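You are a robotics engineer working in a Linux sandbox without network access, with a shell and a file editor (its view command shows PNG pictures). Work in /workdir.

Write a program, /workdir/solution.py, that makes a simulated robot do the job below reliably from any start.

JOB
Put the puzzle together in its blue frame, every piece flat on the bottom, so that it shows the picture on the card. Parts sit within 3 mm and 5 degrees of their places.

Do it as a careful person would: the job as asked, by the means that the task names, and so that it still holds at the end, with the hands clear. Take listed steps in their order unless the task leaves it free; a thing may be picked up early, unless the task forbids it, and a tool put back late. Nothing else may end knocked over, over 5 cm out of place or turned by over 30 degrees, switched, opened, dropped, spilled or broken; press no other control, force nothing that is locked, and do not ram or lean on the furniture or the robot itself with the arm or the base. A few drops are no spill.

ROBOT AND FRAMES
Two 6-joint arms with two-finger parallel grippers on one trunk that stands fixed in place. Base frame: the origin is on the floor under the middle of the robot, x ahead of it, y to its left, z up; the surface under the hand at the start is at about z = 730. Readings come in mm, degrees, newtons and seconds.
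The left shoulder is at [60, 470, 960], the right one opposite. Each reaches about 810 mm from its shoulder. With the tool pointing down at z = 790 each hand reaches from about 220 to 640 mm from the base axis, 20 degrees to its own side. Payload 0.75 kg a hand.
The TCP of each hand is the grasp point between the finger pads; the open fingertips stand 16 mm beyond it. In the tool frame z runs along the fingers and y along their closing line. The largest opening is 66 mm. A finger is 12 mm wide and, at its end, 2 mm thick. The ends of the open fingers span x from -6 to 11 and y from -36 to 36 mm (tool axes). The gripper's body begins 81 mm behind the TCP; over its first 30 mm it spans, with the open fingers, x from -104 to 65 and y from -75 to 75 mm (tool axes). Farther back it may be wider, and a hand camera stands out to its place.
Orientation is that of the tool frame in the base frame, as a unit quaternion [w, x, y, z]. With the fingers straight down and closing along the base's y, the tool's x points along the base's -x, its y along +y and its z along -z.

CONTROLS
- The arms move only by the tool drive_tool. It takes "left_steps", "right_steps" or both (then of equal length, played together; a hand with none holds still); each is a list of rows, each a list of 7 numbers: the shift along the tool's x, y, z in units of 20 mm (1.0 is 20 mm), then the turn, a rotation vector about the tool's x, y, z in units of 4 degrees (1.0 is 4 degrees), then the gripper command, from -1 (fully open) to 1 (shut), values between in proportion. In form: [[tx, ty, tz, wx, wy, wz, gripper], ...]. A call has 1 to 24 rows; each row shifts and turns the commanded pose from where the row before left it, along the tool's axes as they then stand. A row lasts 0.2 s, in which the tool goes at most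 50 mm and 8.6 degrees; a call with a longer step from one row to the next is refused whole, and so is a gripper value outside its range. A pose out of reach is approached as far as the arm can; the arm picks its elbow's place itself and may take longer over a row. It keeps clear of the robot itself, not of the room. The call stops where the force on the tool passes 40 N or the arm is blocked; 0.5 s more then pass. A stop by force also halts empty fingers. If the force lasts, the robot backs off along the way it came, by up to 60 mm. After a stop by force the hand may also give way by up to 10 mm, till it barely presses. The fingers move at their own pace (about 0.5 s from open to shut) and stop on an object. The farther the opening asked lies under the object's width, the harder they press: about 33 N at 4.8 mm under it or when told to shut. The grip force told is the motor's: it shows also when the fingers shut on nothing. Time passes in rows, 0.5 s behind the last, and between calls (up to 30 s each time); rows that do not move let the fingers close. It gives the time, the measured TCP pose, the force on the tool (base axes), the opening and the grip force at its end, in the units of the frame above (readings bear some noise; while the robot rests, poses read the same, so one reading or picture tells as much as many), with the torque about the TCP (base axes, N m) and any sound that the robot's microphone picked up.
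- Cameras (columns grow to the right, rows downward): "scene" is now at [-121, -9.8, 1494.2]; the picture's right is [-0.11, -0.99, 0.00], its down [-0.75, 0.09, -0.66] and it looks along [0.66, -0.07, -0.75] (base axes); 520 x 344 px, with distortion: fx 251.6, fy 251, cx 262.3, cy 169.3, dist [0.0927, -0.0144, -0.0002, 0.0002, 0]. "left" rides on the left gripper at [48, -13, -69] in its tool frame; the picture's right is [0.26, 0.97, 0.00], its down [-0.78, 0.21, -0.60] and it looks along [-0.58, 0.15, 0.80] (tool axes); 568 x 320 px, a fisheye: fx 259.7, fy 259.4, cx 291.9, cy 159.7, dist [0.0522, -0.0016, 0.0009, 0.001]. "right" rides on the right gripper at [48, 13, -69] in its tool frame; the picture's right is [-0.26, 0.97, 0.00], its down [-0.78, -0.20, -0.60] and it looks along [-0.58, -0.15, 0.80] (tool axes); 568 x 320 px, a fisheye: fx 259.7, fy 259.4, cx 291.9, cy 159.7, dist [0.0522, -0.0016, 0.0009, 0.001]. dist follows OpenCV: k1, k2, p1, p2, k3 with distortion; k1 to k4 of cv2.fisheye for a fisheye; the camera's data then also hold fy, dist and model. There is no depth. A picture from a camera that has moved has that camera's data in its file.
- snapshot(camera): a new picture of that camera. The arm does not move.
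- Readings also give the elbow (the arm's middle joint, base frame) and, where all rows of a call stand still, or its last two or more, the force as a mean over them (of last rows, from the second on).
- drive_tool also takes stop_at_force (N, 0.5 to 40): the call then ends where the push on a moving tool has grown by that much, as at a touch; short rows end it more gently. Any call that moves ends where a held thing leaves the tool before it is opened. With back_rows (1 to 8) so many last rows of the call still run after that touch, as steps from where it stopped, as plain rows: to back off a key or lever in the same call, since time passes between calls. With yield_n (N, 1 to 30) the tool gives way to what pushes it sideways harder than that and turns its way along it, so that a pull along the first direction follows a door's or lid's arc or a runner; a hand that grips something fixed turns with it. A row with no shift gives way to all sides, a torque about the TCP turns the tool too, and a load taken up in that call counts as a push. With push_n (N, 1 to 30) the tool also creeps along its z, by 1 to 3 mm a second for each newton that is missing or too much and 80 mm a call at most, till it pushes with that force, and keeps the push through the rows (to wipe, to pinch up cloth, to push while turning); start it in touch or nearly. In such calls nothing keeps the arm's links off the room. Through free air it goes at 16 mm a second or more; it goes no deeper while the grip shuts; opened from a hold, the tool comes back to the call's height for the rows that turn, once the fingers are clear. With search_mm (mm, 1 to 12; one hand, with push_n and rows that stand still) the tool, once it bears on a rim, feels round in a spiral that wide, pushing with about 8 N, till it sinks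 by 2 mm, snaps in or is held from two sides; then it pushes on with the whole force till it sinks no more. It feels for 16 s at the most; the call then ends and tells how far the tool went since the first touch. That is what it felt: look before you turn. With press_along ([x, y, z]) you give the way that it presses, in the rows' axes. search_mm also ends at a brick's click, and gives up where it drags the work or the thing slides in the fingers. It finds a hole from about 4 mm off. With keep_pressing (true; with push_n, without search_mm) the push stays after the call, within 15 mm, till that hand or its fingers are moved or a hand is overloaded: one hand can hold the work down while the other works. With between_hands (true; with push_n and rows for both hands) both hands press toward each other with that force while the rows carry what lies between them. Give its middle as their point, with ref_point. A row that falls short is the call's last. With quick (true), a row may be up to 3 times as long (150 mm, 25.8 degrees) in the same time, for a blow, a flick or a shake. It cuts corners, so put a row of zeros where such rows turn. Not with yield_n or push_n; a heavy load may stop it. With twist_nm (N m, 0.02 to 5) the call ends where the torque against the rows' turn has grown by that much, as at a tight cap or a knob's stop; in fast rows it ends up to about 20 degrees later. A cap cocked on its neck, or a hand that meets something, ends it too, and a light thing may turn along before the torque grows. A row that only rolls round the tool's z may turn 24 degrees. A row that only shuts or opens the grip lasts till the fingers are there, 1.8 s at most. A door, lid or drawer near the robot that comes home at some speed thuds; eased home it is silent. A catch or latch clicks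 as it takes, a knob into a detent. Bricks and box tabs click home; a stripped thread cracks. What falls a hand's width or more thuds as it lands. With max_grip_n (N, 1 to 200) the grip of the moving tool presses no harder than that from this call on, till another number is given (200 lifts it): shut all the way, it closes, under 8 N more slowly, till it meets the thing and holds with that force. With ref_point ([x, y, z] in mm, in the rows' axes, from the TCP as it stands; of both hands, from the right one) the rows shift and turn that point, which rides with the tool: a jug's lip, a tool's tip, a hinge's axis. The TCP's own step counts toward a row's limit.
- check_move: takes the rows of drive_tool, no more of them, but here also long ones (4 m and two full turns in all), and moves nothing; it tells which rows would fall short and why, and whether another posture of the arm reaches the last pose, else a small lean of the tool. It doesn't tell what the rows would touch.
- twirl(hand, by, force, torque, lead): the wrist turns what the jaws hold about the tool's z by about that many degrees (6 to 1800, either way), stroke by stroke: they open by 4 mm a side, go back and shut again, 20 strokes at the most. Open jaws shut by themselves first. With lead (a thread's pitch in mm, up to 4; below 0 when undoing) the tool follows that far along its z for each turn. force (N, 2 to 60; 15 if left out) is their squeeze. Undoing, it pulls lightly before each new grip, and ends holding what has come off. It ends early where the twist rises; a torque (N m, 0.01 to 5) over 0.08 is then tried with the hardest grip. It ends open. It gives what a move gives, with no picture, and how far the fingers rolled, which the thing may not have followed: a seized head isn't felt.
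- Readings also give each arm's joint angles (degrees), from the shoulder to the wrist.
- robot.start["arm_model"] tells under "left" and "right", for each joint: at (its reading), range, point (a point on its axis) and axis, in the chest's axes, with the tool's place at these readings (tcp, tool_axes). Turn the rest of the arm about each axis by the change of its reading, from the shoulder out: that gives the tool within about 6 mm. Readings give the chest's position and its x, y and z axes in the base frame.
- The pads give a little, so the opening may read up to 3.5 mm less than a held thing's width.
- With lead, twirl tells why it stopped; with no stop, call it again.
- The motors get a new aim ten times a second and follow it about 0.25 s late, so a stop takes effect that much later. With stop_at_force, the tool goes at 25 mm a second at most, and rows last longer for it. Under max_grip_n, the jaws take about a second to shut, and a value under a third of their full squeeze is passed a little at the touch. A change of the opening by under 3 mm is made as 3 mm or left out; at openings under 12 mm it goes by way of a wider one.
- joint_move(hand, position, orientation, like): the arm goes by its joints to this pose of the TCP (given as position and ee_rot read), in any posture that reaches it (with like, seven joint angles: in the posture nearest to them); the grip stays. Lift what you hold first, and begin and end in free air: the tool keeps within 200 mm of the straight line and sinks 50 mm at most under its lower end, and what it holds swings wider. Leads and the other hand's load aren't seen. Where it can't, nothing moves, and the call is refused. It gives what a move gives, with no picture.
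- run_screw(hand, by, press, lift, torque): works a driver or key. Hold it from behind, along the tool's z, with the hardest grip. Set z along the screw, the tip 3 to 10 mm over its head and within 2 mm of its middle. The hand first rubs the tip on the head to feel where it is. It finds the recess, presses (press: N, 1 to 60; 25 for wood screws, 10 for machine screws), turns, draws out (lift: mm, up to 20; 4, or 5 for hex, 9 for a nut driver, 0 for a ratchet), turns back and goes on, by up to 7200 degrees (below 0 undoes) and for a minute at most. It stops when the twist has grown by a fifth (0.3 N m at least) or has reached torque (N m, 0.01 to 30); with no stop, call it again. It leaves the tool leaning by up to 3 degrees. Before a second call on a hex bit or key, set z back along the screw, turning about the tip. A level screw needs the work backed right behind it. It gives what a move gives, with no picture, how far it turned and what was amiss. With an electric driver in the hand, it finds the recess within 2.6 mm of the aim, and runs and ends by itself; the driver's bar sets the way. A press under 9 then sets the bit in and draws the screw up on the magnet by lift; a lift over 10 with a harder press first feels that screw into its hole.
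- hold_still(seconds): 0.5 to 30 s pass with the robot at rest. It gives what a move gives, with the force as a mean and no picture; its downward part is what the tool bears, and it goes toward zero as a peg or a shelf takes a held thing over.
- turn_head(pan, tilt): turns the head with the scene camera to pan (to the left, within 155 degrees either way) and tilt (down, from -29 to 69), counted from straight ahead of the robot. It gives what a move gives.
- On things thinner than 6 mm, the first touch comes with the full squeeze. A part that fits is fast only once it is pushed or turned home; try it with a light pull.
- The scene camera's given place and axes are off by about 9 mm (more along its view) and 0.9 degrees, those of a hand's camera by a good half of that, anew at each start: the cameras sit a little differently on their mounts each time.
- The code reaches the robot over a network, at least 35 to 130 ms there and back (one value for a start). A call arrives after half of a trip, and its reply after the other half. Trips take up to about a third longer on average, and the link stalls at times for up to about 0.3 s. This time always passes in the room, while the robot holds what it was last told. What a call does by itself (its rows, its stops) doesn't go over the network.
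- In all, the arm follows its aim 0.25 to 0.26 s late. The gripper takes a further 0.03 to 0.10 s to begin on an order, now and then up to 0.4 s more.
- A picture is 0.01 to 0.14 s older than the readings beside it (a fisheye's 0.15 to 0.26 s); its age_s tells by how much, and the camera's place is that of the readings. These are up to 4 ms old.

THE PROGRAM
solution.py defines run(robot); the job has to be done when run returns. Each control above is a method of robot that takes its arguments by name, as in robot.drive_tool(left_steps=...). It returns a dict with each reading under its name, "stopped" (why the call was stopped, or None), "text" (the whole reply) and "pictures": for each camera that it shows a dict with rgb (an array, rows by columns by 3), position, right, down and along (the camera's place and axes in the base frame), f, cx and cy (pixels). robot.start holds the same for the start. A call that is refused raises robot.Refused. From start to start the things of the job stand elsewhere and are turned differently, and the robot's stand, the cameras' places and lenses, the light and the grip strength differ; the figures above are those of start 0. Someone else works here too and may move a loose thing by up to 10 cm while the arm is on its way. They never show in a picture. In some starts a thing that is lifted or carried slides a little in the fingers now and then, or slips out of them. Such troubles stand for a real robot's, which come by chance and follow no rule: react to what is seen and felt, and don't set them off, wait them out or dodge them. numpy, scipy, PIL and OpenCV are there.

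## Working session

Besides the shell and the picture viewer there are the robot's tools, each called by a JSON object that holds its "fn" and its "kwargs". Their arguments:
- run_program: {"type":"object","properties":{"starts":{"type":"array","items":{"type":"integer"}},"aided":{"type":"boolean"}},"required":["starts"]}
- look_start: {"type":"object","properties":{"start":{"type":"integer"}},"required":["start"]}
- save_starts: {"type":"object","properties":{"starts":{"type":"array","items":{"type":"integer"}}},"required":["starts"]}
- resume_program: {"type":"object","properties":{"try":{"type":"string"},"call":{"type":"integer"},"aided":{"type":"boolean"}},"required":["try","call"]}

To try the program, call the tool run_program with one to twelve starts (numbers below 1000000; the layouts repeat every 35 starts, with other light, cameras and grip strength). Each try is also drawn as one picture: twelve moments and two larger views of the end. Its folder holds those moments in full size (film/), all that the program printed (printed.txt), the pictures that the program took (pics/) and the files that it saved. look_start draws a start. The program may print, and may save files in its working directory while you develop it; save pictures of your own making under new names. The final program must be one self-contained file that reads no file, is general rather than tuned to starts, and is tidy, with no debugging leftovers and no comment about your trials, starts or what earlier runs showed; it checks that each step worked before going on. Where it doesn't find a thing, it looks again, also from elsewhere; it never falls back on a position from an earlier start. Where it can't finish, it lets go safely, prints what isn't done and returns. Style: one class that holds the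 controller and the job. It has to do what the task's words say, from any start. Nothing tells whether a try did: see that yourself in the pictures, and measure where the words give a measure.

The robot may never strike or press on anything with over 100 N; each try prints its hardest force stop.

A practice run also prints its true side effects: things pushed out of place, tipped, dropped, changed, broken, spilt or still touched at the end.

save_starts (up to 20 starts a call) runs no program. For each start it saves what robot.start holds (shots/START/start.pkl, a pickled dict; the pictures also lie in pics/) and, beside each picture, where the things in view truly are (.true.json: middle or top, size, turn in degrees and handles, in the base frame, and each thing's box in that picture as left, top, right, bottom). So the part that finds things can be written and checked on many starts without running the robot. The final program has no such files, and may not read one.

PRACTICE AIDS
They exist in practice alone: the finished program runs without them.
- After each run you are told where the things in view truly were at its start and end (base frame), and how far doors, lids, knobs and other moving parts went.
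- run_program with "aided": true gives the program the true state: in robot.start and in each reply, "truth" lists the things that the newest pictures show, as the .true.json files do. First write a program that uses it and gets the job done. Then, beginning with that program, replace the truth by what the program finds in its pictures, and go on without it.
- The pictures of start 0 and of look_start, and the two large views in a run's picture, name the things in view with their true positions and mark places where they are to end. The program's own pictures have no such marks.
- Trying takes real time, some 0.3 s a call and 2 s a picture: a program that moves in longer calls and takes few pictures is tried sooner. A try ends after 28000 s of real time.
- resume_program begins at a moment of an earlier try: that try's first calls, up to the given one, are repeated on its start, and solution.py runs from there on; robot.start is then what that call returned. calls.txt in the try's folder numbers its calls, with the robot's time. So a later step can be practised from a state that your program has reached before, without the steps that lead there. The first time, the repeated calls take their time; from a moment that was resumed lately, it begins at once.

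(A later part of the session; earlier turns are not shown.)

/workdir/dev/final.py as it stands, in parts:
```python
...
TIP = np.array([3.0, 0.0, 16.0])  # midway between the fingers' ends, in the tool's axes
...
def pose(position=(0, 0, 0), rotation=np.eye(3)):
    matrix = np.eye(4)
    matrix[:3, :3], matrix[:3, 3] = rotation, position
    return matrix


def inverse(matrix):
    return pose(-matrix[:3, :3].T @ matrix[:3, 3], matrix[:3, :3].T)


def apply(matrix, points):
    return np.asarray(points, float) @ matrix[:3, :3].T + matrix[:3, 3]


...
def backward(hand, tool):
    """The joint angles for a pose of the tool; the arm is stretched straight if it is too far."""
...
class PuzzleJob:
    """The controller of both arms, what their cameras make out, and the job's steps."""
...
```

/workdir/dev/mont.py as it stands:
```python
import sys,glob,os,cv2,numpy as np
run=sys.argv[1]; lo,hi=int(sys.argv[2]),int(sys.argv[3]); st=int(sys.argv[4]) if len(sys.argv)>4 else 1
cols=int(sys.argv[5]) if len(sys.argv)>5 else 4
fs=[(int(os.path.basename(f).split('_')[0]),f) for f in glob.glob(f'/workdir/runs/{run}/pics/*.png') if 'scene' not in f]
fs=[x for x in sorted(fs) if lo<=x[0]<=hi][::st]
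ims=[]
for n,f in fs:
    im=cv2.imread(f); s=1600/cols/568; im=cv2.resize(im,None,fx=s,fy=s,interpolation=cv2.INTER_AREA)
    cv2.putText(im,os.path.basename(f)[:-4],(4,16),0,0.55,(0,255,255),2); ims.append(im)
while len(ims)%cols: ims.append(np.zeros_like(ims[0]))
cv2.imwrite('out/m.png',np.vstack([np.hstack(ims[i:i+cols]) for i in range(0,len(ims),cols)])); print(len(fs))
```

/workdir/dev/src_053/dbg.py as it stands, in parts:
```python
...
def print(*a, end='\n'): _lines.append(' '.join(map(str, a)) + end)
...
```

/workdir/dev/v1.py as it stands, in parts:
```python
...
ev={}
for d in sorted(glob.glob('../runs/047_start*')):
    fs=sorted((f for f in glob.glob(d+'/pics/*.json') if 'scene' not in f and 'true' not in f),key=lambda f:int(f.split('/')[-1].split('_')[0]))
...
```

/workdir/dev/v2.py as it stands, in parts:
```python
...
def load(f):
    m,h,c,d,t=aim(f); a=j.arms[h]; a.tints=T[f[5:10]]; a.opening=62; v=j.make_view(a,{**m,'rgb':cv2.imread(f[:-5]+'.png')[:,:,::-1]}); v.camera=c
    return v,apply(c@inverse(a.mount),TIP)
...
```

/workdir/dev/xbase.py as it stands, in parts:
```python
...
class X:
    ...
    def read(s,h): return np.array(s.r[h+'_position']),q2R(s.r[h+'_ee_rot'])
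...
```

{"fn": "run_program", "kwargs": {"starts": [152021,153002,154018,155034,156015,157032,158013,159029,160011,161027,162008,163024]}}

```text
start 152021: the program ran to its end; ended at 829 s after 674 calls; force stops 0; side effects: none; picture: runs/054_start152021/film.png
truly, at the start (base frame, mm): puzzle piece middle [312.0, 179.0, 747.0], turned -39.0 degrees; puzzle piece middle [325.0, 70.0, 747.0], turned 104.0 degrees; puzzle piece middle [570.0, -152.0, 747.0], turned 1.0 degrees; puzzle piece middle [570.0, 48.0, 747.0], turned 45.0 degrees; puzzle piece middle [577.0, -472.0, 747.0], turned -174.0 degrees; puzzle piece middle [361.0, -461.0, 747.0], turned 92.0 degrees; puzzle piece middle [498.0, 162.0, 747.0], turned 52.0 degrees; puzzle piece middle [444.0, -477.0, 747.0], turned -179.0 degrees; puzzle piece middle [588.0, 193.0, 747.0], turned -113.0 degrees; puzzle piece middle [424.0, 75.0, 747.0], turned -87.0 degrees; puzzle piece middle [516.0, -358.0, 747.0], turned -6.0 degrees; puzzle piece middle [416.0, -389.0, 747.0], turned 86.0 degrees; puzzle frame middle [430.0, -125.0, 745.0], turned -90.0 degrees; cream project board middle [430.0, -125.0, 737.0], turned -90.0 degrees
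truly, at the end (base frame, mm): puzzle piece middle [380.0, -55.0, 752.0], turned -90.0 degrees; puzzle piece middle [430.0, -48.0, 752.0], turned -91.0 degrees; puzzle piece middle [481.0, -55.0, 752.0], turned -90.0 degrees; puzzle piece middle [387.0, -98.0, 752.0], turned -91.0 degrees; puzzle piece middle [430.0, -99.0, 752.0], turned -90.0 degrees; puzzle piece middle [474.0, -99.0, 752.0], turned -90.0 degrees; puzzle piece middle [379.0, -150.0, 752.0], turned -91.0 degrees; puzzle piece middle [430.0, -150.0, 752.0], turned -90.0 degrees; puzzle piece middle [481.0, -150.0, 752.0], turned -90.0 degrees; puzzle piece middle [386.0, -199.0, 752.0], turned -90.0 degrees; puzzle piece middle [430.0, -193.0, 752.0], turned -90.0 degrees; puzzle piece middle [474.0, -200.0, 752.0], turned -91.0 degrees
The puzzle is complete.

start 153002: the program ran to its end; ended at 937 s after 828 calls; force stops 6, the hardest at 65 N; side effects: none; picture: runs/054_start153002/film.png
truly, at the start (base frame, mm): puzzle piece middle [232.0, 236.0, 747.0], turned 6.0 degrees; puzzle piece middle [225.0, 120.0, 747.0], turned 104.0 degrees; puzzle piece middle [357.0, -268.0, 747.0], turned 81.0 degrees; puzzle piece middle [406.0, 127.0, 747.0], turned -74.0 degrees; puzzle piece middle [512.0, -434.0, 744.0], turned 73.0 degrees; puzzle piece middle [308.0, -471.0, 743.0], turned -136.0 degrees; puzzle piece middle [480.0, 115.0, 747.0], turned -91.0 degrees; puzzle piece middle [330.0, -385.0, 747.0], turned 98.0 degrees; puzzle piece middle [521.0, 198.0, 744.0], turned -175.0 degrees; puzzle piece middle [303.0, 338.0, 738.0], turned -47.0 degrees; puzzle piece middle [467.0, -303.0, 747.0], turned -60.0 degrees; puzzle piece middle [261.0, -303.0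, 747.0], turned -135.0 degrees; puzzle frame middle [330.0, -75.0, 745.0], turned -90.0 degrees; cream project board middle [330.0, -75.0, 737.0], turned -90.0 degrees; harbour picture card middle [631.0, -29.0, 841.0], turned -89.0 degrees
truly, at the end (base frame, mm): puzzle piece middle [280.0, -3.0, 752.0], turned -90.0 degrees; puzzle piece middle [330.0, 3.0, 752.0], turned -91.0 degrees; puzzle piece middle [381.0, -5.0, 752.0], turned -90.0 degrees; puzzle piece middle [286.0, -47.0, 752.0], turned -91.0 degrees; puzzle piece middle [330.0, -48.0, 752.0], turned -90.0 degrees; puzzle piece middle [374.0, -48.0, 752.0], turned -91.0 degrees; puzzle piece middle [279.0, -98.0, 752.0], turned -90.0 degrees; puzzle piece middle [330.0, -99.0, 752.0], turned -91.0 degrees; puzzle piece middle [381.0, -99.0, 752.0], turned -90.0 degrees; puzzle piece middle [286.0, -147.0, 752.0], turned -91.0 degrees; puzzle piece middle [329.0, -141.0, 752.0], turned -91.0 degrees; puzzle piece middle [373.0, -149.0, 752.0], turned -91.0 degrees
The puzzle is complete.

start 154018: the program ran to its end; ended at 726 s after 598 calls; force stops 0; side effects: none; picture: runs/054_start154018/film.png
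truly, at the start (base frame, mm): puzzle piece middle [282.0, 186.0, 747.0], turned 6.0 degrees; puzzle piece middle [273.0, 96.0, 747.0], turned -93.0 degrees; puzzle piece middle [402.0, -398.0, 747.0], turned -25.0 degrees; puzzle piece middle [464.0, 47.0, 747.0], turned 12.0 degrees; puzzle piece middle [499.0, -524.0, 743.0], turned -87.0 degrees; puzzle piece middle [268.0, -440.0, 747.0], turned 47.0 degrees; puzzle piece middle [454.0, 171.0, 747.0], turned -162.0 degrees; puzzle piece middle [364.0, -508.0, 744.0], turned 87.0 degrees; puzzle piece middle [478.0, 251.0, 745.0], turned 0.0 degrees; puzzle piece middle [572.0, 109.0, 743.0], turned 14.0 degrees; puzzle piece middle [535.0, -308.0, 747.0], turned 17.0 degrees; puzzle piece middle [302.0, -339.0, 747.0], turned 60.0 degrees; puzzle frame middle [380.0, -125.0, 745.0], turned -90.0 degrees; cream project board middle [380.0, -125.0, 737.0], turned -90.0 degrees; harbour picture card middle [695.0, -179.0, 841.0], turned -87.0 degrees
truly, at the end (base frame, mm): puzzle piece middle [331.0, -54.0, 752.0], turned -90.0 degrees; puzzle piece middle [381.0, -48.0, 752.0], turned -90.0 degrees; puzzle piece middle [432.0, -55.0, 752.0], turned -90.0 degrees; puzzle piece middle [337.0, -98.0, 752.0], turned -90.0 degrees; puzzle piece middle [381.0, -98.0, 752.0], turned -90.0 degrees; puzzle piece middle [425.0, -98.0, 752.0], turned -90.0 degrees; puzzle piece middle [330.0, -149.0, 752.0], turned -90.0 degrees; puzzle piece middle [381.0, -149.0, 752.0], turned -91.0 degrees; puzzle piece middle [432.0, -150.0, 752.0], turned -90.0 degrees; puzzle piece middle [337.0, -198.0, 752.0], turned -91.0 degrees; puzzle piece middle [381.0, -192.0, 752.0], turned -90.0 degrees; puzzle piece middle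 [425.0, -199.0, 752.0], turned -91.0 degrees
The puzzle is complete.

start 155034: the program ran to its end; ended at 644 s after 540 calls; force stops 0; side effects: none; picture: runs/054_start155034/film.png
truly, at the start (base frame, mm): puzzle piece middle [282.0, 236.0, 747.0], turned 6.0 degrees; puzzle piece middle [275.0, 120.0, 747.0], turned 104.0 degrees; puzzle piece middle [548.0, -231.0, 748.0], turned -175.0 degrees; puzzle piece middle [537.0, 99.0, 747.0], turned 80.0 degrees; puzzle piece middle [426.0, -363.0, 747.0], turned -81.0 degrees; puzzle piece middle [270.0, -456.0, 744.0], turned -84.0 degrees; puzzle piece middle [315.0, 302.0, 745.0], turned -180.0 degrees; puzzle piece middle [475.0, -517.0, 738.0], turned 51.0 degrees; puzzle piece middle [535.0, 299.0, 746.0], turned -111.0 degrees; puzzle piece middle [419.0, 330.0, 738.0], turned 123.0 degrees; puzzle piece middle [541.0, -97.0, 747.0], turned 139.0 degrees; puzzle piece middle [268.0, -288.0, 747.0], turned 153.0 degrees; puzzle frame middle [380.0, -75.0, 745.0], turned -90.0 degrees; cream project board middle [380.0, -75.0, 737.0], turned -90.0 degrees; harbour picture card middle [710.0, -116.0, 841.0], turned -81.0 degrees
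truly, at the end (base frame, mm): puzzle piece middle [330.0, -4.0, 752.0], turned -90.0 degrees; puzzle piece middle [381.0, 2.0, 752.0], turned -91.0 degrees; puzzle piece middle [431.0, -5.0, 752.0], turned -90.0 degrees; puzzle piece middle [336.0, -48.0, 752.0], turned -90.0 degrees; puzzle piece middle [380.0, -48.0, 752.0], turned -90.0 degrees; puzzle piece middle [425.0, -48.0, 752.0], turned -90.0 degrees; puzzle piece middle [330.0, -99.0, 752.0], turned -90.0 degrees; puzzle piece middle [380.0, -99.0, 752.0], turned -90.0 degrees; puzzle piece middle [431.0, -99.0, 752.0], turned -90.0 degrees; puzzle piece middle [336.0, -149.0, 752.0], turned -90.0 degrees; puzzle piece middle [380.0, -142.0, 752.0], turned -90.0 degrees; puzzle piece middle [424.0, -149.0, 752.0], turned -91.0 degrees
The puzzle is complete.

start 156015: the program ran to its end; ended at 739 s after 618 calls; force stops 0; side effects: none; picture: runs/054_start156015/film.png
truly, at the start (base frame, mm): puzzle piece middle [282.0, 186.0, 747.0], turned 6.0 degrees; puzzle piece middle [266.0, 100.0, 747.0], turned 179.0 degrees; puzzle piece middle [531.0, -206.0, 747.0], turned 114.0 degrees; puzzle piece middle [526.0, 76.0, 747.0], turned 7.0 degrees; puzzle piece middle [505.0, -484.0, 747.0], turned 0.0 degrees; puzzle piece middle [263.0, -506.0, 744.0], turned 90.0 degrees; puzzle piece middle [572.0, 203.0, 743.0], turned 133.0 degrees; puzzle piece middle [388.0, -509.0, 744.0], turned -93.0 degrees; puzzle piece middle [435.0, 275.0, 743.0], turned -33.0 degrees; puzzle piece middle [389.0, 105.0, 747.0], turned -173.0 degrees; puzzle piece middle [485.0, -313.0, 747.0], turned -94.0 degrees; puzzle piece middle [348.0, -396.0, 747.0], turned -10.0 degrees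; puzzle frame middle [380.0, -125.0, 745.0], turned -90.0 degrees; cream project board middle [380.0, -125.0, 737.0], turned -90.0 degrees
truly, at the end (base frame, mm): puzzle piece middle [329.0, -55.0, 752.0], turned -90.0 degrees; puzzle piece middle [379.0, -48.0, 752.0], turned -90.0 degrees; puzzle piece middle [430.0, -55.0, 752.0], turned -90.0 degrees; puzzle piece middle [336.0, -98.0, 752.0], turned -90.0 degrees; puzzle piece middle [379.0, -98.0, 752.0], turned -90.0 degrees; puzzle piece middle [424.0, -98.0, 752.0], turned -90.0 degrees; puzzle piece middle [329.0, -149.0, 752.0], turned -90.0 degrees; puzzle piece middle [380.0, -149.0, 752.0], turned -90.0 degrees; puzzle piece middle [431.0, -149.0, 752.0], turned -90.0 degrees; puzzle piece middle [336.0, -198.0, 752.0], turned -90.0 degrees; puzzle piece middle [380.0, -192.0, 752.0], turned -90.0 degrees; puzzle piece middle [424.0, -199.0, 752.0], turned -91.0 degrees
The puzzle is complete.

start 157032: the program ran to its end; ended at 603 s after 525 calls; force stops 0; side effects: none; picture: runs/054_start157032/film.png
truly, at the start (base frame, mm): puzzle piece middle [221.0, 110.0, 747.0], turned 173.0 degrees; puzzle piece middle [225.0, -30.0, 747.0], turned 104.0 degrees; puzzle piece middle [337.0, -419.0, 747.0], turned 7.0 degrees; puzzle piece middle [524.0, 26.0, 743.0], turned 16.0 degrees; puzzle piece middle [471.0, -579.0, 747.0], turned -155.0 degrees; puzzle piece middle [250.0, -626.0, 738.0], turned -101.0 degrees; puzzle piece middle [325.0, 132.0, 747.0], turned -108.0 degrees; puzzle piece middle [342.0, -599.0, 746.0], turned 81.0 degrees; puzzle piece middle [427.0, 128.0, 747.0], turned -31.0 degrees; puzzle piece middle [440.0, -37.0, 747.0],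 turned 159.0 degrees; puzzle piece middle [485.0, -427.0, 747.0], turned 115.0 degrees; puzzle piece middle [254.0, -436.0, 747.0], turned -13.0 degrees; puzzle frame middle [330.0, -225.0, 745.0], turned -90.0 degrees; cream project board middle [330.0, -225.0, 737.0], turned -90.0 degrees; harbour picture card middle [676.0, -255.0, 841.0], turned -87.0 degrees
truly, at the end (base frame, mm): puzzle piece middle [279.0, -155.0, 752.0], turned -90.0 degrees; puzzle piece middle [329.0, -148.0, 752.0], turned -90.0 degrees; puzzle piece middle [380.0, -155.0, 752.0], turned -90.0 degrees; puzzle piece middle [285.0, -198.0, 752.0], turned -90.0 degrees; puzzle piece middle [329.0, -198.0, 752.0], turned -90.0 degrees; puzzle piece middle [374.0, -198.0, 752.0], turned -90.0 degrees; puzzle piece middle [279.0, -249.0, 752.0], turned -90.0 degrees; puzzle piece middle [329.0, -249.0, 752.0], turned -90.0 degrees; puzzle piece middle [380.0, -249.0, 752.0], turned -90.0 degrees; puzzle piece middle [286.0, -298.0, 752.0], turned -91.0 degrees; puzzle piece middle [329.0, -292.0, 752.0], turned -90.0 degrees; puzzle piece middle [374.0, -299.0, 752.0], turned -91.0 degrees; puzzle frame middle [329.0, -225.0, 745.0], turned -90.0 degrees; cream project board middle [330.0, -225.0, 737.0], turned -90.0 degrees
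The puzzle is complete.

start 158013: the program ran to its end; ended at 677 s after 596 calls; force stops 0; side effects: none; picture: runs/054_start158013/film.png
truly, at the start (base frame, mm): puzzle piece middle [267.0, 194.0, 747.0], turned -155.0 degrees; puzzle piece middle [275.0, 70.0, 747.0], turned 104.0 degrees; puzzle piece middle [401.0, -343.0, 747.0], turned 54.0 degrees; puzzle piece middle [520.0, 255.0, 745.0], turned 84.0 degrees; puzzle piece middle [542.0, -433.0, 747.0], turned 114.0 degrees; puzzle piece middle [386.0, -520.0, 743.0], turned 37.0 degrees; puzzle piece middle [573.0, 142.0, 743.0], turned -61.0 degrees; puzzle piece middle [295.0, -454.0, 747.0], turned -20.0 degrees; puzzle piece middle [398.0, 311.0, 738.0], turned -50.0 degrees; puzzle piece middle [429.0, 142.0, 747.0], turned 44.0 degrees; puzzle piece middle [527.0, -60.0, 747.0], turned 110.0 degrees; puzzle piece middle [297.0, -348.0, 747.0], turned 129.0 degrees; puzzle frame middle [380.0, -125.0, 745.0], turned -90.0 degrees; cream project board middle [380.0, -125.0, 737.0], turned -90.0 degrees
truly, at the end (base frame, mm): puzzle piece middle [329.0, -54.0, 752.0], turned -90.0 degrees; puzzle piece middle [380.0, -47.0, 752.0], turned -90.0 degrees; puzzle piece middle [430.0, -54.0, 752.0], turned -90.0 degrees; puzzle piece middle [336.0, -97.0, 752.0], turned -90.0 degrees; puzzle piece middle [380.0, -97.0, 752.0], turned -90.0 degrees; puzzle piece middle [424.0, -97.0, 752.0], turned -90.0 degrees; puzzle piece middle [329.0, -148.0, 752.0], turned -91.0 degrees; puzzle piece middle [380.0, -148.0, 752.0], turned -90.0 degrees; puzzle piece middle [431.0, -149.0, 752.0], turned -90.0 degrees; puzzle piece middle [335.0, -198.0, 752.0], turned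 -90.0 degrees; puzzle piece middle [379.0, -191.0, 752.0], turned -91.0 degrees; puzzle piece middle [424.0, -198.0, 752.0], turned -91.0 degrees
The puzzle is complete.

start 159029: the program ran to its end; ended at 619 s after 536 calls; force stops 0; side effects: none; picture: runs/054_start159029/film.png
truly, at the start (base frame, mm): puzzle piece middle [282.0, 86.0, 747.0], turned 6.0 degrees; puzzle piece middle [275.0, -30.0, 747.0], turned 104.0 degrees; puzzle piece middle [390.0, -407.0, 747.0], turned -59.0 degrees; puzzle piece middle [551.0, 0.0, 747.0], turned -73.0 degrees; puzzle piece middle [517.0, -559.0, 747.0], turned -171.0 degrees; puzzle piece middle [355.0, -630.0, 738.0], turned 1.0 degrees; puzzle piece middle [501.0, 122.0, 747.0], turned 118.0 degrees; puzzle piece middle [279.0, -570.0, 747.0], turned 168.0 degrees; puzzle piece middle [327.0, 187.0, 738.0], turned -167.0 degrees; puzzle piece middle [397.0, -64.0, 747.0], turned 90.0 degrees; puzzle piece middle [542.0, -451.0, 747.0], turned -175.0 degrees; puzzle piece middle [535.0, -358.0, 747.0], turned 79.0 degrees; puzzle frame middle [380.0, -225.0, 745.0], turned -90.0 degrees; cream project board middle [380.0, -225.0, 737.0], turned -90.0 degrees; harbour picture card middle [726.0, -257.0, 841.0], turned -66.0 degrees
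truly, at the end (base frame, mm): puzzle piece middle [330.0, -155.0, 752.0], turned -91.0 degrees; puzzle piece middle [381.0, -148.0, 752.0], turned -90.0 degrees; puzzle piece middle [431.0, -155.0, 752.0], turned -90.0 degrees; puzzle piece middle [336.0, -199.0, 752.0], turned -90.0 degrees; puzzle piece middle [380.0, -199.0, 752.0], turned -90.0 degrees; puzzle piece middle [425.0, -199.0, 752.0], turned -90.0 degrees; puzzle piece middle [330.0, -249.0, 752.0], turned -90.0 degrees; puzzle piece middle [380.0, -250.0, 752.0], turned -91.0 degrees; puzzle piece middle [431.0, -250.0, 752.0], turned -90.0 degrees; puzzle piece middle [336.0, -299.0, 752.0], turned -90.0 degrees; puzzle piece middle [380.0, -293.0, 752.0], turned -91.0 degrees; puzzle piece middle [424.0, -300.0, 752.0], turned -91.0 degrees; puzzle frame middle [380.0, -225.0, 745.0], turned -90.0 degrees; cream project board middle [380.0, -225.0, 737.0], turned -90.0 degrees
The puzzle is complete.

start 160011: the program ran to its end; ended at 768 s after 725 calls; force stops 0; side effects: none; picture: runs/054_start160011/film.png
truly, at the start (base frame, mm): puzzle piece middle [282.0, 36.0, 747.0], turned 6.0 degrees; puzzle piece middle [275.0, -80.0, 747.0], turned 104.0 degrees; puzzle piece middle [477.0, -495.0, 747.0], turned -70.0 degrees; puzzle piece middle [544.0, -117.0, 747.0], turned 125.0 degrees; puzzle piece middle [530.0, -637.0, 747.0], turned -110.0 degrees; puzzle piece middle [275.0, -592.0, 747.0], turned 1.0 degrees; puzzle piece middle [346.0, 175.0, 738.0], turned 16.0 degrees; puzzle piece middle [392.0, -639.0, 747.0], turned -173.0 degrees; puzzle piece middle [485.0, 83.0, 747.0], turned -5.0 degrees; puzzle piece middle [380.0, -59.0, 747.0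], turned -29.0 degrees; puzzle piece middle [562.0, -495.0, 744.0], turned 110.0 degrees; puzzle piece middle [315.0, -495.0, 747.0], turned 121.0 degrees; puzzle frame middle [380.0, -275.0, 745.0], turned -90.0 degrees; cream project board middle [380.0, -275.0, 737.0], turned -90.0 degrees
truly, at the end (base frame, mm): puzzle piece middle [329.0, -205.0, 752.0], turned -90.0 degrees; puzzle piece middle [379.0, -199.0, 752.0], turned -90.0 degrees; puzzle piece middle [430.0, -206.0, 752.0], turned -90.0 degrees; puzzle piece middle [336.0, -249.0, 752.0], turned -90.0 degrees; puzzle piece middle [379.0, -249.0, 752.0], turned -90.0 degrees; puzzle piece middle [423.0, -249.0, 752.0], turned -90.0 degrees; puzzle piece middle [329.0, -300.0, 752.0], turned -90.0 degrees; puzzle piece middle [380.0, -300.0, 752.0], turned -90.0 degrees; puzzle piece middle [430.0, -300.0, 752.0], turned -90.0 degrees; puzzle piece middle [335.0, -349.0, 752.0], turned -90.0 degrees; puzzle piece middle [379.0, -343.0, 752.0], turned -91.0 degrees; puzzle piece middle [423.0, -350.0, 752.0], turned -91.0 degrees; puzzle frame middle [379.0, -276.0, 745.0], turned -90.0 degrees; cream project board middle [380.0, -275.0, 737.0], turned -90.0 degrees
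The puzzle is complete.

start 161027: the program ran to its end; ended at 680 s after 562 calls; force stops 0; side effects: none; picture: runs/054_start161027/film.png
truly, at the start (base frame, mm): puzzle piece middle [366.0, 200.0, 747.0], turned 170.0 degrees; puzzle piece middle [375.0, 120.0, 747.0], turned 104.0 degrees; puzzle piece middle [630.0, -127.0, 747.0], turned -119.0 degrees; puzzle piece middle [634.0, 99.0, 747.0], turned -136.0 degrees; puzzle piece middle [520.0, -360.0, 747.0], turned 35.0 degrees; puzzle piece middle [408.0, -474.0, 743.0], turned -52.0 degrees; puzzle piece middle [477.0, 216.0, 747.0], turned 147.0 degrees; puzzle piece middle [671.0, -432.0, 744.0], turned -109.0 degrees; puzzle piece middle [595.0, 300.0, 746.0], turned 128.0 degrees; puzzle piece middle [480.0, 113.0, 747.0], turned 179.0 degrees; puzzle piece middle [642.0, -219.0, 747.0], turned -3.0 degrees; puzzle piece middle [381.0, -271.0, 747.0], turned 79.0 degrees; puzzle frame middle [480.0, -75.0, 745.0], turned -90.0 degrees; cream project board middle [480.0, -75.0, 737.0], turned -90.0 degrees
truly, at the end (base frame, mm): puzzle piece middle [430.0, -4.0, 752.0], turned -90.0 degrees; puzzle piece middle [481.0, 3.0, 752.0], turned -90.0 degrees; puzzle piece middle [532.0, -4.0, 752.0], turned -90.0 degrees; puzzle piece middle [437.0, -47.0, 752.0], turned -90.0 degrees; puzzle piece middle [481.0, -47.0, 752.0], turned -90.0 degrees; puzzle piece middle [525.0, -47.0, 752.0], turned -90.0 degrees; puzzle piece middle [430.0, -98.0, 752.0], turned -90.0 degrees; puzzle piece middle [481.0, -98.0, 752.0], turned -90.0 degrees; puzzle piece middle [532.0, -98.0, 752.0], turned -90.0 degrees; puzzle piece middle [436.0, -147.0, 752.0], turned -90.0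 degrees; puzzle piece middle [480.0, -141.0, 752.0], turned -90.0 degrees; puzzle piece middle [524.0, -148.0, 752.0], turned -91.0 degrees; box of coloured card middle [345.0, -880.0, 769.0], turned 180.0 degrees
The puzzle is complete.

start 162008: the program ran to its end; ended at 700 s after 605 calls; force stops 0; side effects: none; picture: runs/054_start162008/film.png
truly, at the start (base frame, mm): puzzle piece middle [282.0, 136.0, 747.0], turned 6.0 degrees; puzzle piece middle [273.0, 65.0, 747.0], turned -91.0 degrees; puzzle piece middle [498.0, -445.0, 747.0], turned 173.0 degrees; puzzle piece middle [525.0, 56.0, 747.0], turned -65.0 degrees; puzzle piece middle [527.0, -541.0, 747.0], turned 58.0 degrees; puzzle piece middle [299.0, -560.0, 744.0], turned -42.0 degrees; puzzle piece middle [380.0, 135.0, 747.0], turned -11.0 degrees; puzzle piece middle [398.0, -513.0, 747.0], turned 25.0 degrees; puzzle piece middle [500.0, 174.0, 747.0], turned -46.0 degrees; puzzle piece middle [403.0, 52.0, 747.0], turned -104.0 degrees; puzzle piece middle [448.0, -348.0, 747.0], turned 136.0 degrees; puzzle piece middle [265.0, -348.0, 747.0], turned -49.0 degrees; puzzle frame middle [380.0, -175.0, 745.0], turned -90.0 degrees; cream project board middle [380.0, -175.0, 737.0], turned -90.0 degrees
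truly, at the end (base frame, mm): puzzle piece middle [329.0, -105.0, 752.0], turned -90.0 degrees; puzzle piece middle [380.0, -98.0, 752.0], turned -90.0 degrees; puzzle piece middle [431.0, -104.0, 752.0], turned -90.0 degrees; puzzle piece middle [336.0, -148.0, 752.0], turned -90.0 degrees; puzzle piece middle [380.0, -148.0, 752.0], turned -90.0 degrees; puzzle piece middle [424.0, -148.0, 752.0], turned -90.0 degrees; puzzle piece middle [330.0, -199.0, 752.0], turned -90.0 degrees; puzzle piece middle [380.0, -199.0, 752.0], turned -90.0 degrees; puzzle piece middle [431.0, -199.0, 752.0], turned -90.0 degrees; puzzle piece middle [337.0, -248.0, 752.0], turned -90.0 degrees; puzzle piece middle [380.0, -241.0, 752.0], turned -91.0 degrees; puzzle piece middle [424.0, -249.0, 752.0], turned -91.0 degrees
The puzzle is complete.

start 163024: the program ran to its end; ended at 774 s after 677 calls; force stops 0; side effects: none; picture: runs/054_start163024/film.png
truly, at the start (base frame, mm): puzzle piece middle [316.0, 266.0, 747.0], turned 99.0 degrees; puzzle piece middle [328.0, 101.0, 747.0], turned 29.0 degrees; puzzle piece middle [418.0, -311.0, 747.0], turned -174.0 degrees; puzzle piece middle [447.0, 241.0, 747.0], turned 110.0 degrees; puzzle piece middle [599.0, -481.0, 743.0], turned -85.0 degrees; puzzle piece middle [341.0, -464.0, 744.0], turned 141.0 degrees; puzzle piece middle [528.0, 348.0, 738.0], turned 114.0 degrees; puzzle piece middle [595.0, -385.0, 747.0], turned -70.0 degrees; puzzle piece middle [370.0, 367.0, 738.0], turned -98.0 degrees; puzzle piece middle [624.0, 165.0, 743.0], turned -46.0 degrees; puzzle piece middle [583.0, -148.0, 747.0], turned 130.0 degrees; puzzle piece middle [313.0, -252.0, 747.0], turned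 31.0 degrees; puzzle frame middle [430.0, -75.0, 745.0], turned -90.0 degrees; cream project board middle [430.0, -75.0, 737.0], turned -90.0 degrees
truly, at the end (base frame, mm): puzzle piece middle [379.0, -5.0, 752.0], turned -89.0 degrees; puzzle piece middle [430.0, 2.0, 752.0], turned -90.0 degrees; puzzle piece middle [481.0, -5.0, 752.0], turned -90.0 degrees; puzzle piece middle [386.0, -49.0, 752.0], turned -90.0 degrees; puzzle piece middle [430.0, -49.0, 752.0], turned -89.0 degrees; puzzle piece middle [474.0, -49.0, 752.0], turned -90.0 degrees; puzzle piece middle [380.0, -100.0, 752.0], turned -90.0 degrees; puzzle piece middle [431.0, -100.0, 752.0], turned -90.0 degrees; puzzle piece middle [481.0, -100.0, 752.0], turned -90.0 degrees; puzzle piece middle [387.0, -149.0, 752.0], turned -89.0 degrees; puzzle piece middle [431.0, -143.0, 752.0], turned -90.0 degrees; puzzle piece middle [475.0, -149.0, 752.0], turned -90.0 degrees; box of coloured card middle [295.0, -880.0, 769.0], turned 180.0 degrees
The puzzle is complete.
```

```bash
cd /workdir/dev; cmp final.py ../solution.py && echo same; sed -i 's/047_start\*/05[34]_start*/' v1.py; python v1.py; echo; ls ../runs/054_start153002; cat ../runs/054_start153002/printed.txt; grep -v -E "drive_tool$|snapshot$|check_move$" ../runs/054_start153002/calls.txt | head
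```

```text
same
140004 1.2mm 0.5deg searches 0 | 141020 1.9mm 1.8deg searches 0 | 142001 1.7mm 0.9deg searches 0 | 143017 1.3mm 0.5deg searches 0 | 144033 1.4mm 0.8deg searches 2 | 145014 0.5mm 0.5deg searches 0 | 146030 1.5mm 0.6deg searches 2 | 147011 1.0mm 0.5deg searches 0 | 148027 1.3mm 0.5deg searches 0 | 149008 1.1mm 0.7deg searches 0 | 150024 1.0mm 0.5deg searches 0 | 151005 1.0mm 0.8deg searches 0 | 152021 n/a searches 0 | 153002 1.4mm 1.2deg searches 8 | 154018 1.1mm 0.5deg searches 0 | 155034 0.9mm 0.6deg searches 0 | 156015 0.6mm 0.7deg searches 0 | 157032 1.5mm 0.6deg searches 0 | 158013 1.6mm 1.2deg searches 0 | 159029 0.9mm 0.6deg searches 0 | 160011 1.6mm 0.7deg searches 0 | 161027 1.2mm 0.6deg searches 0 | 162008 1.5mm 1.0deg searches 0 | 163024 1.0mm 0.7deg searches 4 | 
calls.txt
film
film.png
pics
printed.txt
solution.py
The puzzle is complete.
```

View /workdir/runs/054_start153002/film.png

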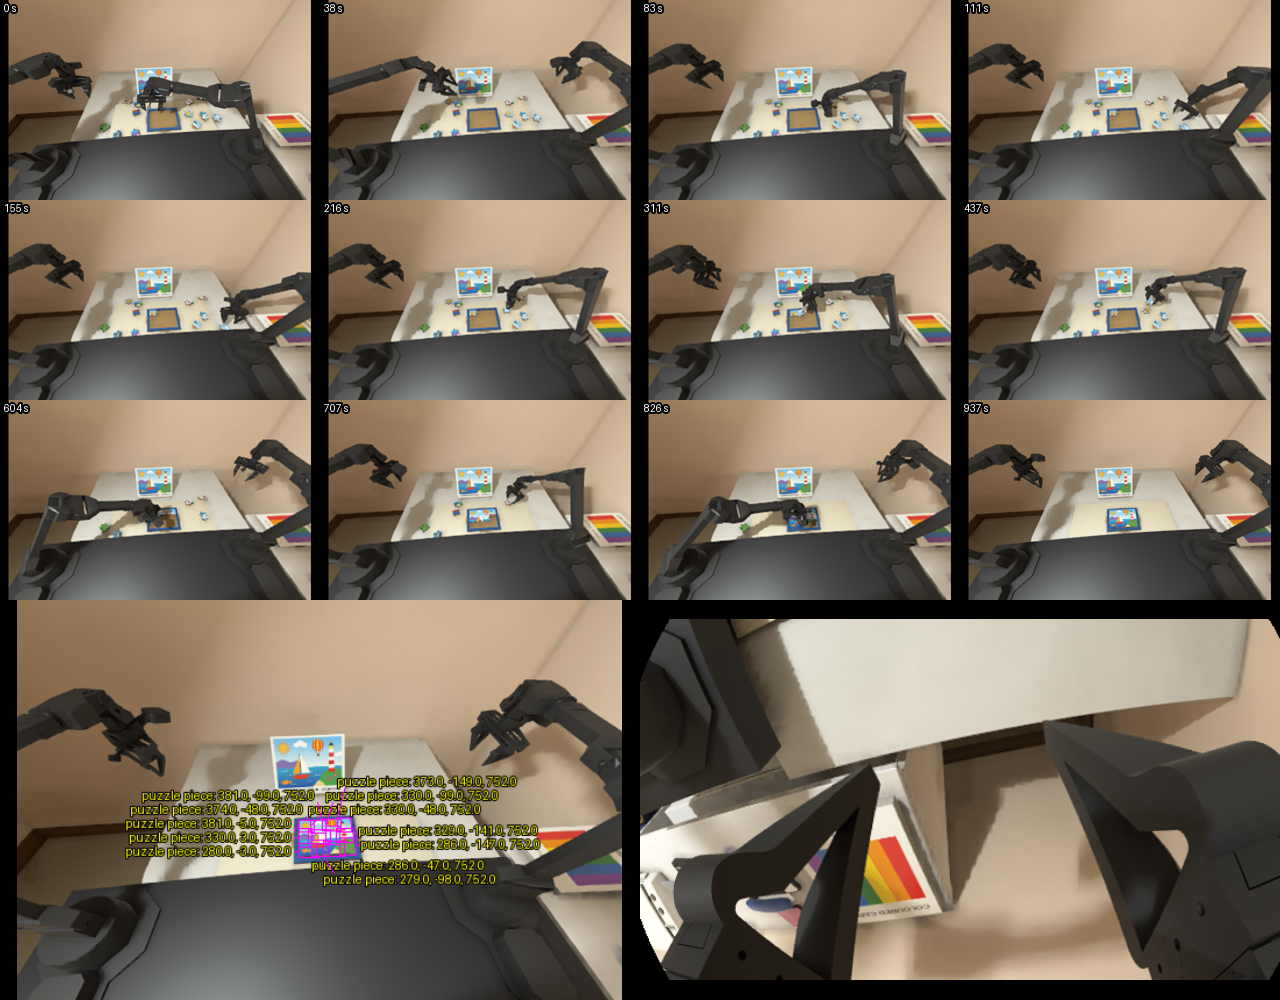

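```bash
cd /workdir/dev; cat > tl.py <<'E'
exec(open('rep.py').read())
import os
d=glob.glob(f'../runs/{sys.argv[1]}')[0]; lo,hi=map(float,sys.argv[2:4])
j=PuzzleJob(SimpleNamespace(start=pickle.load(open('../shots/0/start.pkl','rb'))))
def cam(m): return pose(m['position'],Rotation.from_matrix(np.array([m['right'],m['down'],m['along']]).T).as_matrix())
fs=sorted((int(os.path.basename(f).split('_')[0]),f) for f in glob.glob(d+'/pics/*.png'))[3:]
calls=[l.split() for l in open(d+'/calls.txt')]; i=0; seq=''
for c in calls:
    if c[3]!='snapshot': seq+=c[3][0]; continue
    k,f=fs[i]; i+=1; h='left' if 'left' in f else 'right'; T=cam(json.load(open(f[:-4]+'.json')))@inverse(j.arms[h].mount)
    if lo<=float(c[1])<=hi: print(c[0],c[1],seq,k,h[0],np.round(apply(T,TIP)).astype(int),np.round(backward(h,T)).astype(int))
    seq=''
E
python tl.py 054_start153002 85 300; python mont.py 054_start153002 66 190 2 5
```

```text
55 87.5 dd 67 r [ 356 -279  784] [ 37  25 110  -8  56 -40]
58 94.2 dd 71 r [382 -17 792] [ 52  47  65   7  64 137]
60 95.6 d 73 r [385 -14 780] [ 52  49  65   7  62 137]
62 97.0 d 75 r [383 -13 764] [ 52  50  65   7  60 137]
64 98.9 d 78 r [383 -14 757] [ 52  50  66   7  59 136]
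66 100.2 d 80 r [382 -14 754] [ 52  51  66   7  59 136]
69 102.8 dd 83 r [381 -14 785] [ 52  48  65   7  63 137]
70 102.9  84 r [381 -14 785] [ 52  48  65   7  63 137]
74 108.7 cdd 89 r [ 310 -461  798] [-10  11 133  18  51  18]
76 110.8 d 92 r [ 307 -465  764] [-12  17 134  21  44  14]
82 120.3 dddcd 99 r [ 228 -504  803] [ -9   2 144  -3  51  -4]
89 129.1 dddddd 107 r [ 258 -512  889] [-10  -7 131  -2  73 -10]
92 131.6 cd 111 r [ 233 -501  799] [ -8   4 143  -2  50  -5]
99 140.5 dddddd 119 r [ 274 -517  891] [-10  -4 128  -2  74 -11]
102 142.9 cd 122 r [ 231 -498  804] [ -8   2 144  -1  51  -5]
109 152.4 dddddd 130 r [ 277 -514  887] [ -9  -3 128  -2  73 -10]
112 155.1 cd 134 r [ 234 -499  800] [ -9   3 144  -1  50  -5]
119 164.0 dddddd 142 r [ 274 -520  889] [-10  -3 128  -3  74 -11]
122 166.9 cd 145 r [ 234 -499  803] [ -8  10 137  -1  60  -4]
129 176.2 dddddd 153 r [ 275 -512  888] [ -9  -4 128  -2  73 -10]
132 178.6 cd 156 r [ 231 -497  802] [ -8   2 145  -1  50  -5]
139 187.6 dddddd 164 r [ 274 -516  888] [-10  -4 128  -2  73 -10]
148 192.0 ccccccdd 173 r [ 222 -503  796] [ -4   9 140  -7  56 -10]
150 193.9 d 176 r [ 221 -504  759] [ -4  19 139  -7  50  -9]
152 195.1 d 178 r [ 220 -503  746] [ -4  22 139  -8  48  -9]
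154 196.2 d 180 r [ 220 -503  746] [ -4  21 139  -8  47  -9]
156 197.2 d 182 r [ 220 -504  746] [ -4  21 139  -8  47  -9]
159 200.3 dd 185 r [ 220 -507  777] [ -5  14 140  -8  53  -9]
161 204.7 d 188 r [ 388 -256  779] [ 20  24 119  41  39  75]
166 209.4 dddd 193 r [ 388 -252  781] [ 20  24 118  41  41  74]
167 209.5  194 r [ 388 -252  781] [ 20  24 118  41  41  74]
171 220.2 ddd 199 r [ 402 -274  798] [  30   23  108    0   51 -149]
173 222.4 d 201 r [ 401 -272  766] [  30   28  108    1   46 -150]
175 223.7 d 203 r [ 402 -274  750] [  30   30  109    0   44 -150]
178 226.8 dd 206 r [ 398 -276  781] [  30   26  108    0   49 -149]
181 233.8 dd 210 r [372 -60 791] [53 46 67  0 72 51]
183 235.1 d 212 r [375 -58 780] [52 47 67  0 69 50]
185 236.4 d 214 r [375 -58 773] [52 48 68  0 68 50]
187 238.2 d 216 r [375 -59 769] [52 48 68  0 67 50]
189 241.5 d 218 r [372 -62 764] [52 48 69  0 67 50]
191 242.6 d 220 r [373 -61 763] [52 49 68  0 67 50]
193 244.0 d 222 r [375 -58 760] [52 49 68  0 66 50]
195 245.1 d 225 r [376 -58 762] [52 49 68  0 67 50]
198 248.6 dd 228 r [375 -60 793] [52 46 67  0 71 50]
199 248.7  229 r [375 -60 793] [52 46 67  0 71 50]
205 263.8 dcddd 236 l [509 199 791] [-36  38  84  14  49 132]
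207 265.6 d 238 l [509 205 761] [-35  40  87  14  43 132]
209 267.0 d 240 l [506 202 747] [-35  42  87  15  42 131]
212 270.1 dd 243 l [504 202 776] [-35  39  86  13  46 132]
215 279.8 dd 247 l [ 321 -101  782] [ -61   52   61  -17   47 -140]
220 284.5 dddd 252 l [ 319 -101  784] [ -61   52   62  -17   47 -140]
221 284.6  253 l [ 319 -101  784] [ -61   52   62  -17   47 -140]
226 295.3 dcdd 259 r [ 322 -139  807] [ 55  33  90  -6  69 -34]
228 297.2 d 261 r [ 321 -139  773] [ 55  36  91  -7  64 -33]
230 298.5 d 263 r [ 319 -140  756] [ 55  38  91  -7  62 -33]
232 299.5 d 265 r [ 318 -140  755] [ 55  38  92  -6  62 -33]
15
```

View /workdir/dev/out/m.png

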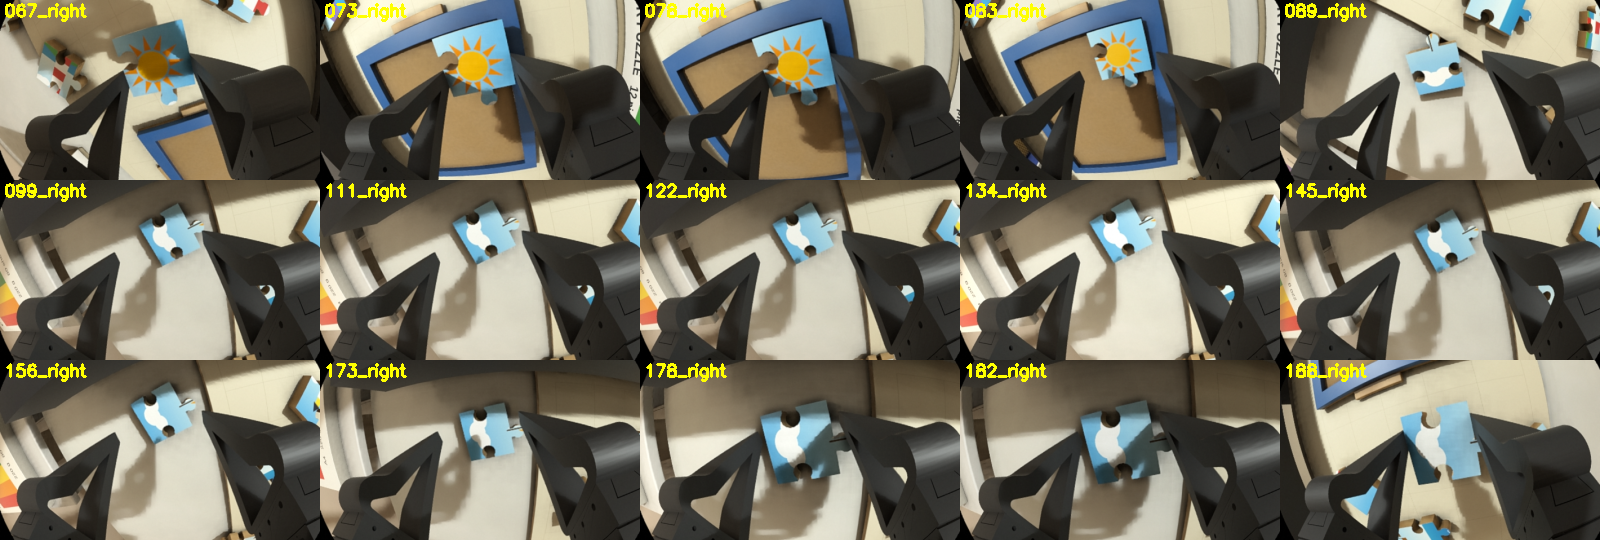

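```bash
cd /workdir/dev; cat > ../solution.py <<'E'
def run(robot):
    print(robot.start["stopped"])
    print("\n".join(l for l in robot.start["text"].split("\n") if not l.startswith(("left", "chest", "head")))[:1200])
E
grep -v "self.note(" src/40_plan.py | sed -n 1,190p
```

```text
    # ---- Planning a piece's way ----

    def strain(self, hand, tool, margin=3.0):
        """The cost of working at a pose; infinite if it is out of reach or too near something."""
        joints = self.reachable(hand, tool, margin)
        if joints is None:
            return np.inf
        body = apply(tool, HAND_BODY)[4:]
        room = min(self.clearance(tool), self.clearance(raised(tool, 40)))
        deck = np.maximum(body[:, 0] - PLATFORM_FRONT, body[:, 2] - PLATFORM_TOP - 15).min()
        if room < 12 or deck < -12 or self.scrapes(body):
            return np.inf
        return (max(joints[1] - 54, 0) / 7 + max(abs(joints[5]) - 150, 0) / 15
                + max(25 - joints[4], 0) / 8 + max(40 - room, 0) / 15 + max(30 - deck, 0) / 12)

    def scrapes(self, body):
        """Whether the lowest edge of a leaning hand's body comes too near what lies under it."""
        ends = body[np.argsort(body[:, 2])[:2]]
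        if ends[0, 2] > FACE_HEIGHT + 18:
            return False
        edge = np.linspace(*ends, 7)
        local = apply(inverse(self.frame), edge)
        tops = np.where((np.abs(local[:, :2]) - RIM_OUTER).max(1) < 25, 0, BOARD_Z) + self.frame[2, 3]
        for piece, known in self.loose.items():
            near = np.linalg.norm((edge - self.centre_of(piece))[:, :2], axis=1) < 65
            tops[near] = np.maximum(tops[near], apply(known.pose, self.models[piece].outline)[:, 2].max())
        return (edge[:, 2] - tops).min() < 8

    def finger_room(self, piece, tool, grip):
        """The cost of the fingers coming down on the board or the frame, or near other pieces."""
        spans = np.outer((-1, 1), (grip.width / 2 + 2, grip.width / 2 + 9)).ravel()
        fingers = apply(tool, grid((-5, 3, 11), spans, [16]))
        local = apply(inverse(self.frame), fingers)
        room = -10 if (self.top_at(local) - local[:, 2]).max() > grip.slack else np.inf
        for other, known in self.loose.items():
            if other != piece and np.linalg.norm(self.centre_of(other) - tool[:3, 3]) < 110:
                outline = apply(known.pose, self.models[other].outline)[:, :2].astype(np.float32)
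                room = min(room, *(-cv2.pointPolygonTest(outline, point, True)
                                   for point in fingers[:, :2].tolist()))
        return 0 if room > 6 else min((6 - room) / 2, 8)

    def options(self, piece, place, choices, loose=True):
        """Of these (cost, arm, grip), those that work with the piece at a pose, cheapest first."""
        rated = []
        for cost, arm, grip in choices:
            tool = place @ grip.tool
            cost += self.strain(arm.hand, tool)
            if cost < np.inf:
                rated.append((cost + (self.finger_room(piece, tool, grip) if loose else 0), arm, grip))
        return sorted(rated, key=lambda each: each[0])

    def choices(self, piece, grips):
        return [(grip.cost + 3 * self.failures.count((piece, arm.hand, id(grip))), arm, grip)
                for arm in self.arms.values() for grip in grips]

    def allowed(self, arm, tool):
        """Near the robot's own body, ask it whether the hand may go there with some room to spare."""
        if apply(tool, HAND_BODY)[:, 0].min() > PLATFORM_FRONT + 110:
            return True
        self.make_way(arm)
        goal = backward(arm.hand, tool) - arm.offsets
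        high = backward(arm.hand, pose((90, 0, 150)) @ tool)
        poses = [forward(arm.hand, arm.aim + part * (high - arm.aim)) for part in np.linspace(0, 1, 7)]
        poses += [pose(shift) @ forward(arm.hand, goal) for shift in ((0, 0, 55), (-5, 0, 20), (-5, 0, -6))]
        try:
            reply = self.robot.check_move(**{f"{arm.hand}_steps": self.rows_between(poses, arm.command)})
        except self.robot.Refused:
            return False
        return not re.search(r"short: row (\d+, )*[789]\b", reply["text"])

    def resting_places(self, piece):
        """Free flat spots on the board, or in the empty part of the frame, to put a piece down."""
        spots = []
        for x, y in grid(np.arange(-320, 321, 16), np.arange(-120, 121, 15)):
            if abs(x) < 49 and abs(y) < 23:
                spot = np.array([x, y, 0.0])
                if any(np.linalg.norm(self.models[other].outline - spot, axis=1).min() < 55
                       or painted(self.models[other].mask, spot) for other in self.placed):
                    continue
            elif np.linalg.norm(np.maximum(np.abs((x, y)) - RIM_OUTER, 0)) > 64:
                spot = np.array([x, y, BOARD_Z + THICKNESS])
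            else:
                continue
            spot = apply(self.frame, spot)
            if all(np.linalg.norm(apply(known.pose, self.models[other].outline) - spot, axis=1).min() > 52
                   for other, known in self.loose.items() if other != piece):
                spots.append(spot)
        return spots

    def plan(self, piece, away):
        """(arm, grip, resting pose) for the piece's next move; no resting pose means into the frame.

        away: the piece has to be laid down outside the frame.
        """
        now = self.loose[piece].pose
        behind = [normal for normal, _, joint in piece_sides(piece) if joint and joint[2] in self.placed]
        finishes = self.options(piece, self.frame, [
            (cost + 0.7 * (not any(normal @ grip.facing > 0.5 for normal in behind)), arm, grip)
            for cost, arm, grip in self.choices(piece, self.models[piece].shallow_grips)], loose=False)
        if not finishes:
            return None
        plans = [] if away else [(*option, None) for option in self.options(piece, now, finishes)]
        if not plans or plans[0][0] > finishes[0][0] + DETOUR_COST:
            plans += self.detours(piece, finishes[:16], away)
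        refused = []
        for _, arm, grip, rest in sorted(plans, key=lambda each: each[0]):
            if (arm.hand, id(grip)) in refused:
                continue
            if not self.allowed(arm, now @ grip.tool):
                refused.append((arm.hand, id(grip)))
            elif self.allowed(arm, (self.frame if rest is None else rest) @ grip.tool):
                return arm, grip, rest
        return None

    def detours(self, piece, finishes, away):
        """(cost, arm, grip, resting pose) for moves that lay a piece ready for one of these grips."""
        def awkwardness(spot):
            reaches = [np.linalg.norm((spot - SHOULDERS[arm.hand])[:2])
                       for _, arm, _ in starts[:1] + finishes[:1]]
            return max(abs(reach - 430) for reach in reaches) + max(320 - spot[0], 0)

        model, plans = self.models[piece], []
        starts = self.options(piece, self.loose[piece].pose, self.choices(piece, model.deep_grips))[:24]
        spots = [spot for spot in self.resting_places(piece) if not (away and self.is_in_frame(spot))]
        for spot, yaw in itertools.product(sorted(spots, key=awkwardness)[:12], range(0, 360, 30)):
            rest = pose(spot, turn("z", yaw)) @ pose(-model.centre)
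            seconds = self.options(piece, rest, finishes, loose=False)
            firsts = self.options(piece, rest, starts, loose=False)[:4] if seconds else []
            plans += [(seconds[0][0] + DETOUR_COST + (cost - starts[0][0]) / 2, arm, grip, rest)
                      for cost, arm, grip in firsts]
        return plans

    def plan_touch(self, piece, place, point):
        """(arm, tool pose) that sets the fingertips on a point, both in the axes of a pose.
        (None, None) if neither arm can."""
        rotations = [upright(heading, lean) for heading in range(0, 360, 15) for lean in (5, 15, 25, 33, 40)]
        touches = [SimpleNamespace(tool=pose(point - rotation @ TIP, rotation)) for rotation in rotations]
        choices = [(3 * touch.tool[2, 0] + self.effort(arm, place @ touch.tool) / 100, arm, touch)
                   for arm in self.arms.values() for touch in touches]
        for _, arm, touch in self.options(piece, place, choices, loose=False)[:24:3]:
            if self.allowed(arm, place @ touch.tool):
                return arm, touch.tool
        return None, None

    def is_even_way(self, piece, shift):
        """Whether a loose piece would slide by a shift without meeting a step or straying from the
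        board, and end with even ground around it for the fingers."""
        model, place = self.models[piece], inverse(self.frame) @ self.loose[piece].pose
        track = np.linspace(0, 1, 11)[:, None] * (shift @ self.frame[:3, :3])
        outline, middles = apply(place, model.outline), apply(place, model.centre) + track
        ground = self.top_at(middles)[0]
        uneven = (self.top_at(outline + track[:, None]) != ground).sum(1)
        around = middles[-1] + (outline - middles[0]) + 7 * unit(outline - middles[0])
        astray = np.maximum(np.abs(middles[:, :2]) - BOARD_OUTER, 0)
        return (uneven.max() == uneven[0] and (self.top_at(around) == ground).all()
                and (astray[-1] - astray[0]).max() < 25)

    def in_the_way(self, piece, shift):
        """The other loose pieces that a piece would come too near if it slid by a shift."""
        middles = self.centre_of(piece) + np.linspace(0, 1, 11)[:, None] * shift
        gaps = {other: np.linalg.norm(middles - self.centre_of(other), axis=1) for other in self.loose}
        return [other for other, gap in gaps.items() if gap[1:].min() < min(gap[0], 78)]

    def plan_slide(self, piece):
        """A level shift that makes an awkward piece much easier to grip, or None.

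        On the smooth table that is worth a try after one mishap, on the board only if no grip reaches.
        """
        def hardship(place, loose):
            options = self.options(piece, place, self.choices(piece, self.models[piece].deep_grips), loose)
            return options[0][0] if options else np.inf

        now, centre = self.loose[piece].pose, self.centre_of(piece)
        on_table = centre[2] - self.frame[2, 3] - THICKNESS < (TABLE_Z + BOARD_Z) / 2
        awkward = (on_table and self.mishaps(piece) > 0) or hardship(now, False) == np.inf
        if not awkward or self.slides.count(piece) > 5 or self.is_in_frame(centre):
            return None
        shifts = [turn("z", angle)[:, 0] * length for length in (30, 65, 110) for angle in range(0, 360, 10)]
        rated = [(hardship(pose(shift) @ now, False) + len(self.in_the_way(piece, shift))
                  + np.linalg.norm(shift) / 80, shift) for shift in shifts if self.is_even_way(piece, shift)]
        cost, shift = min(rated, key=lambda each: each[0], default=(np.inf, None))
        return shift if cost < hardship(now, True) - 1.5 else None

    def mishaps(self, piece):
        return sum(failure[0] == piece for failure in self.failures)

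    def is_in_frame(self, point):
        return (abs(apply(inverse(self.frame), point)[:2]) < RIM_OUTER).all()
```

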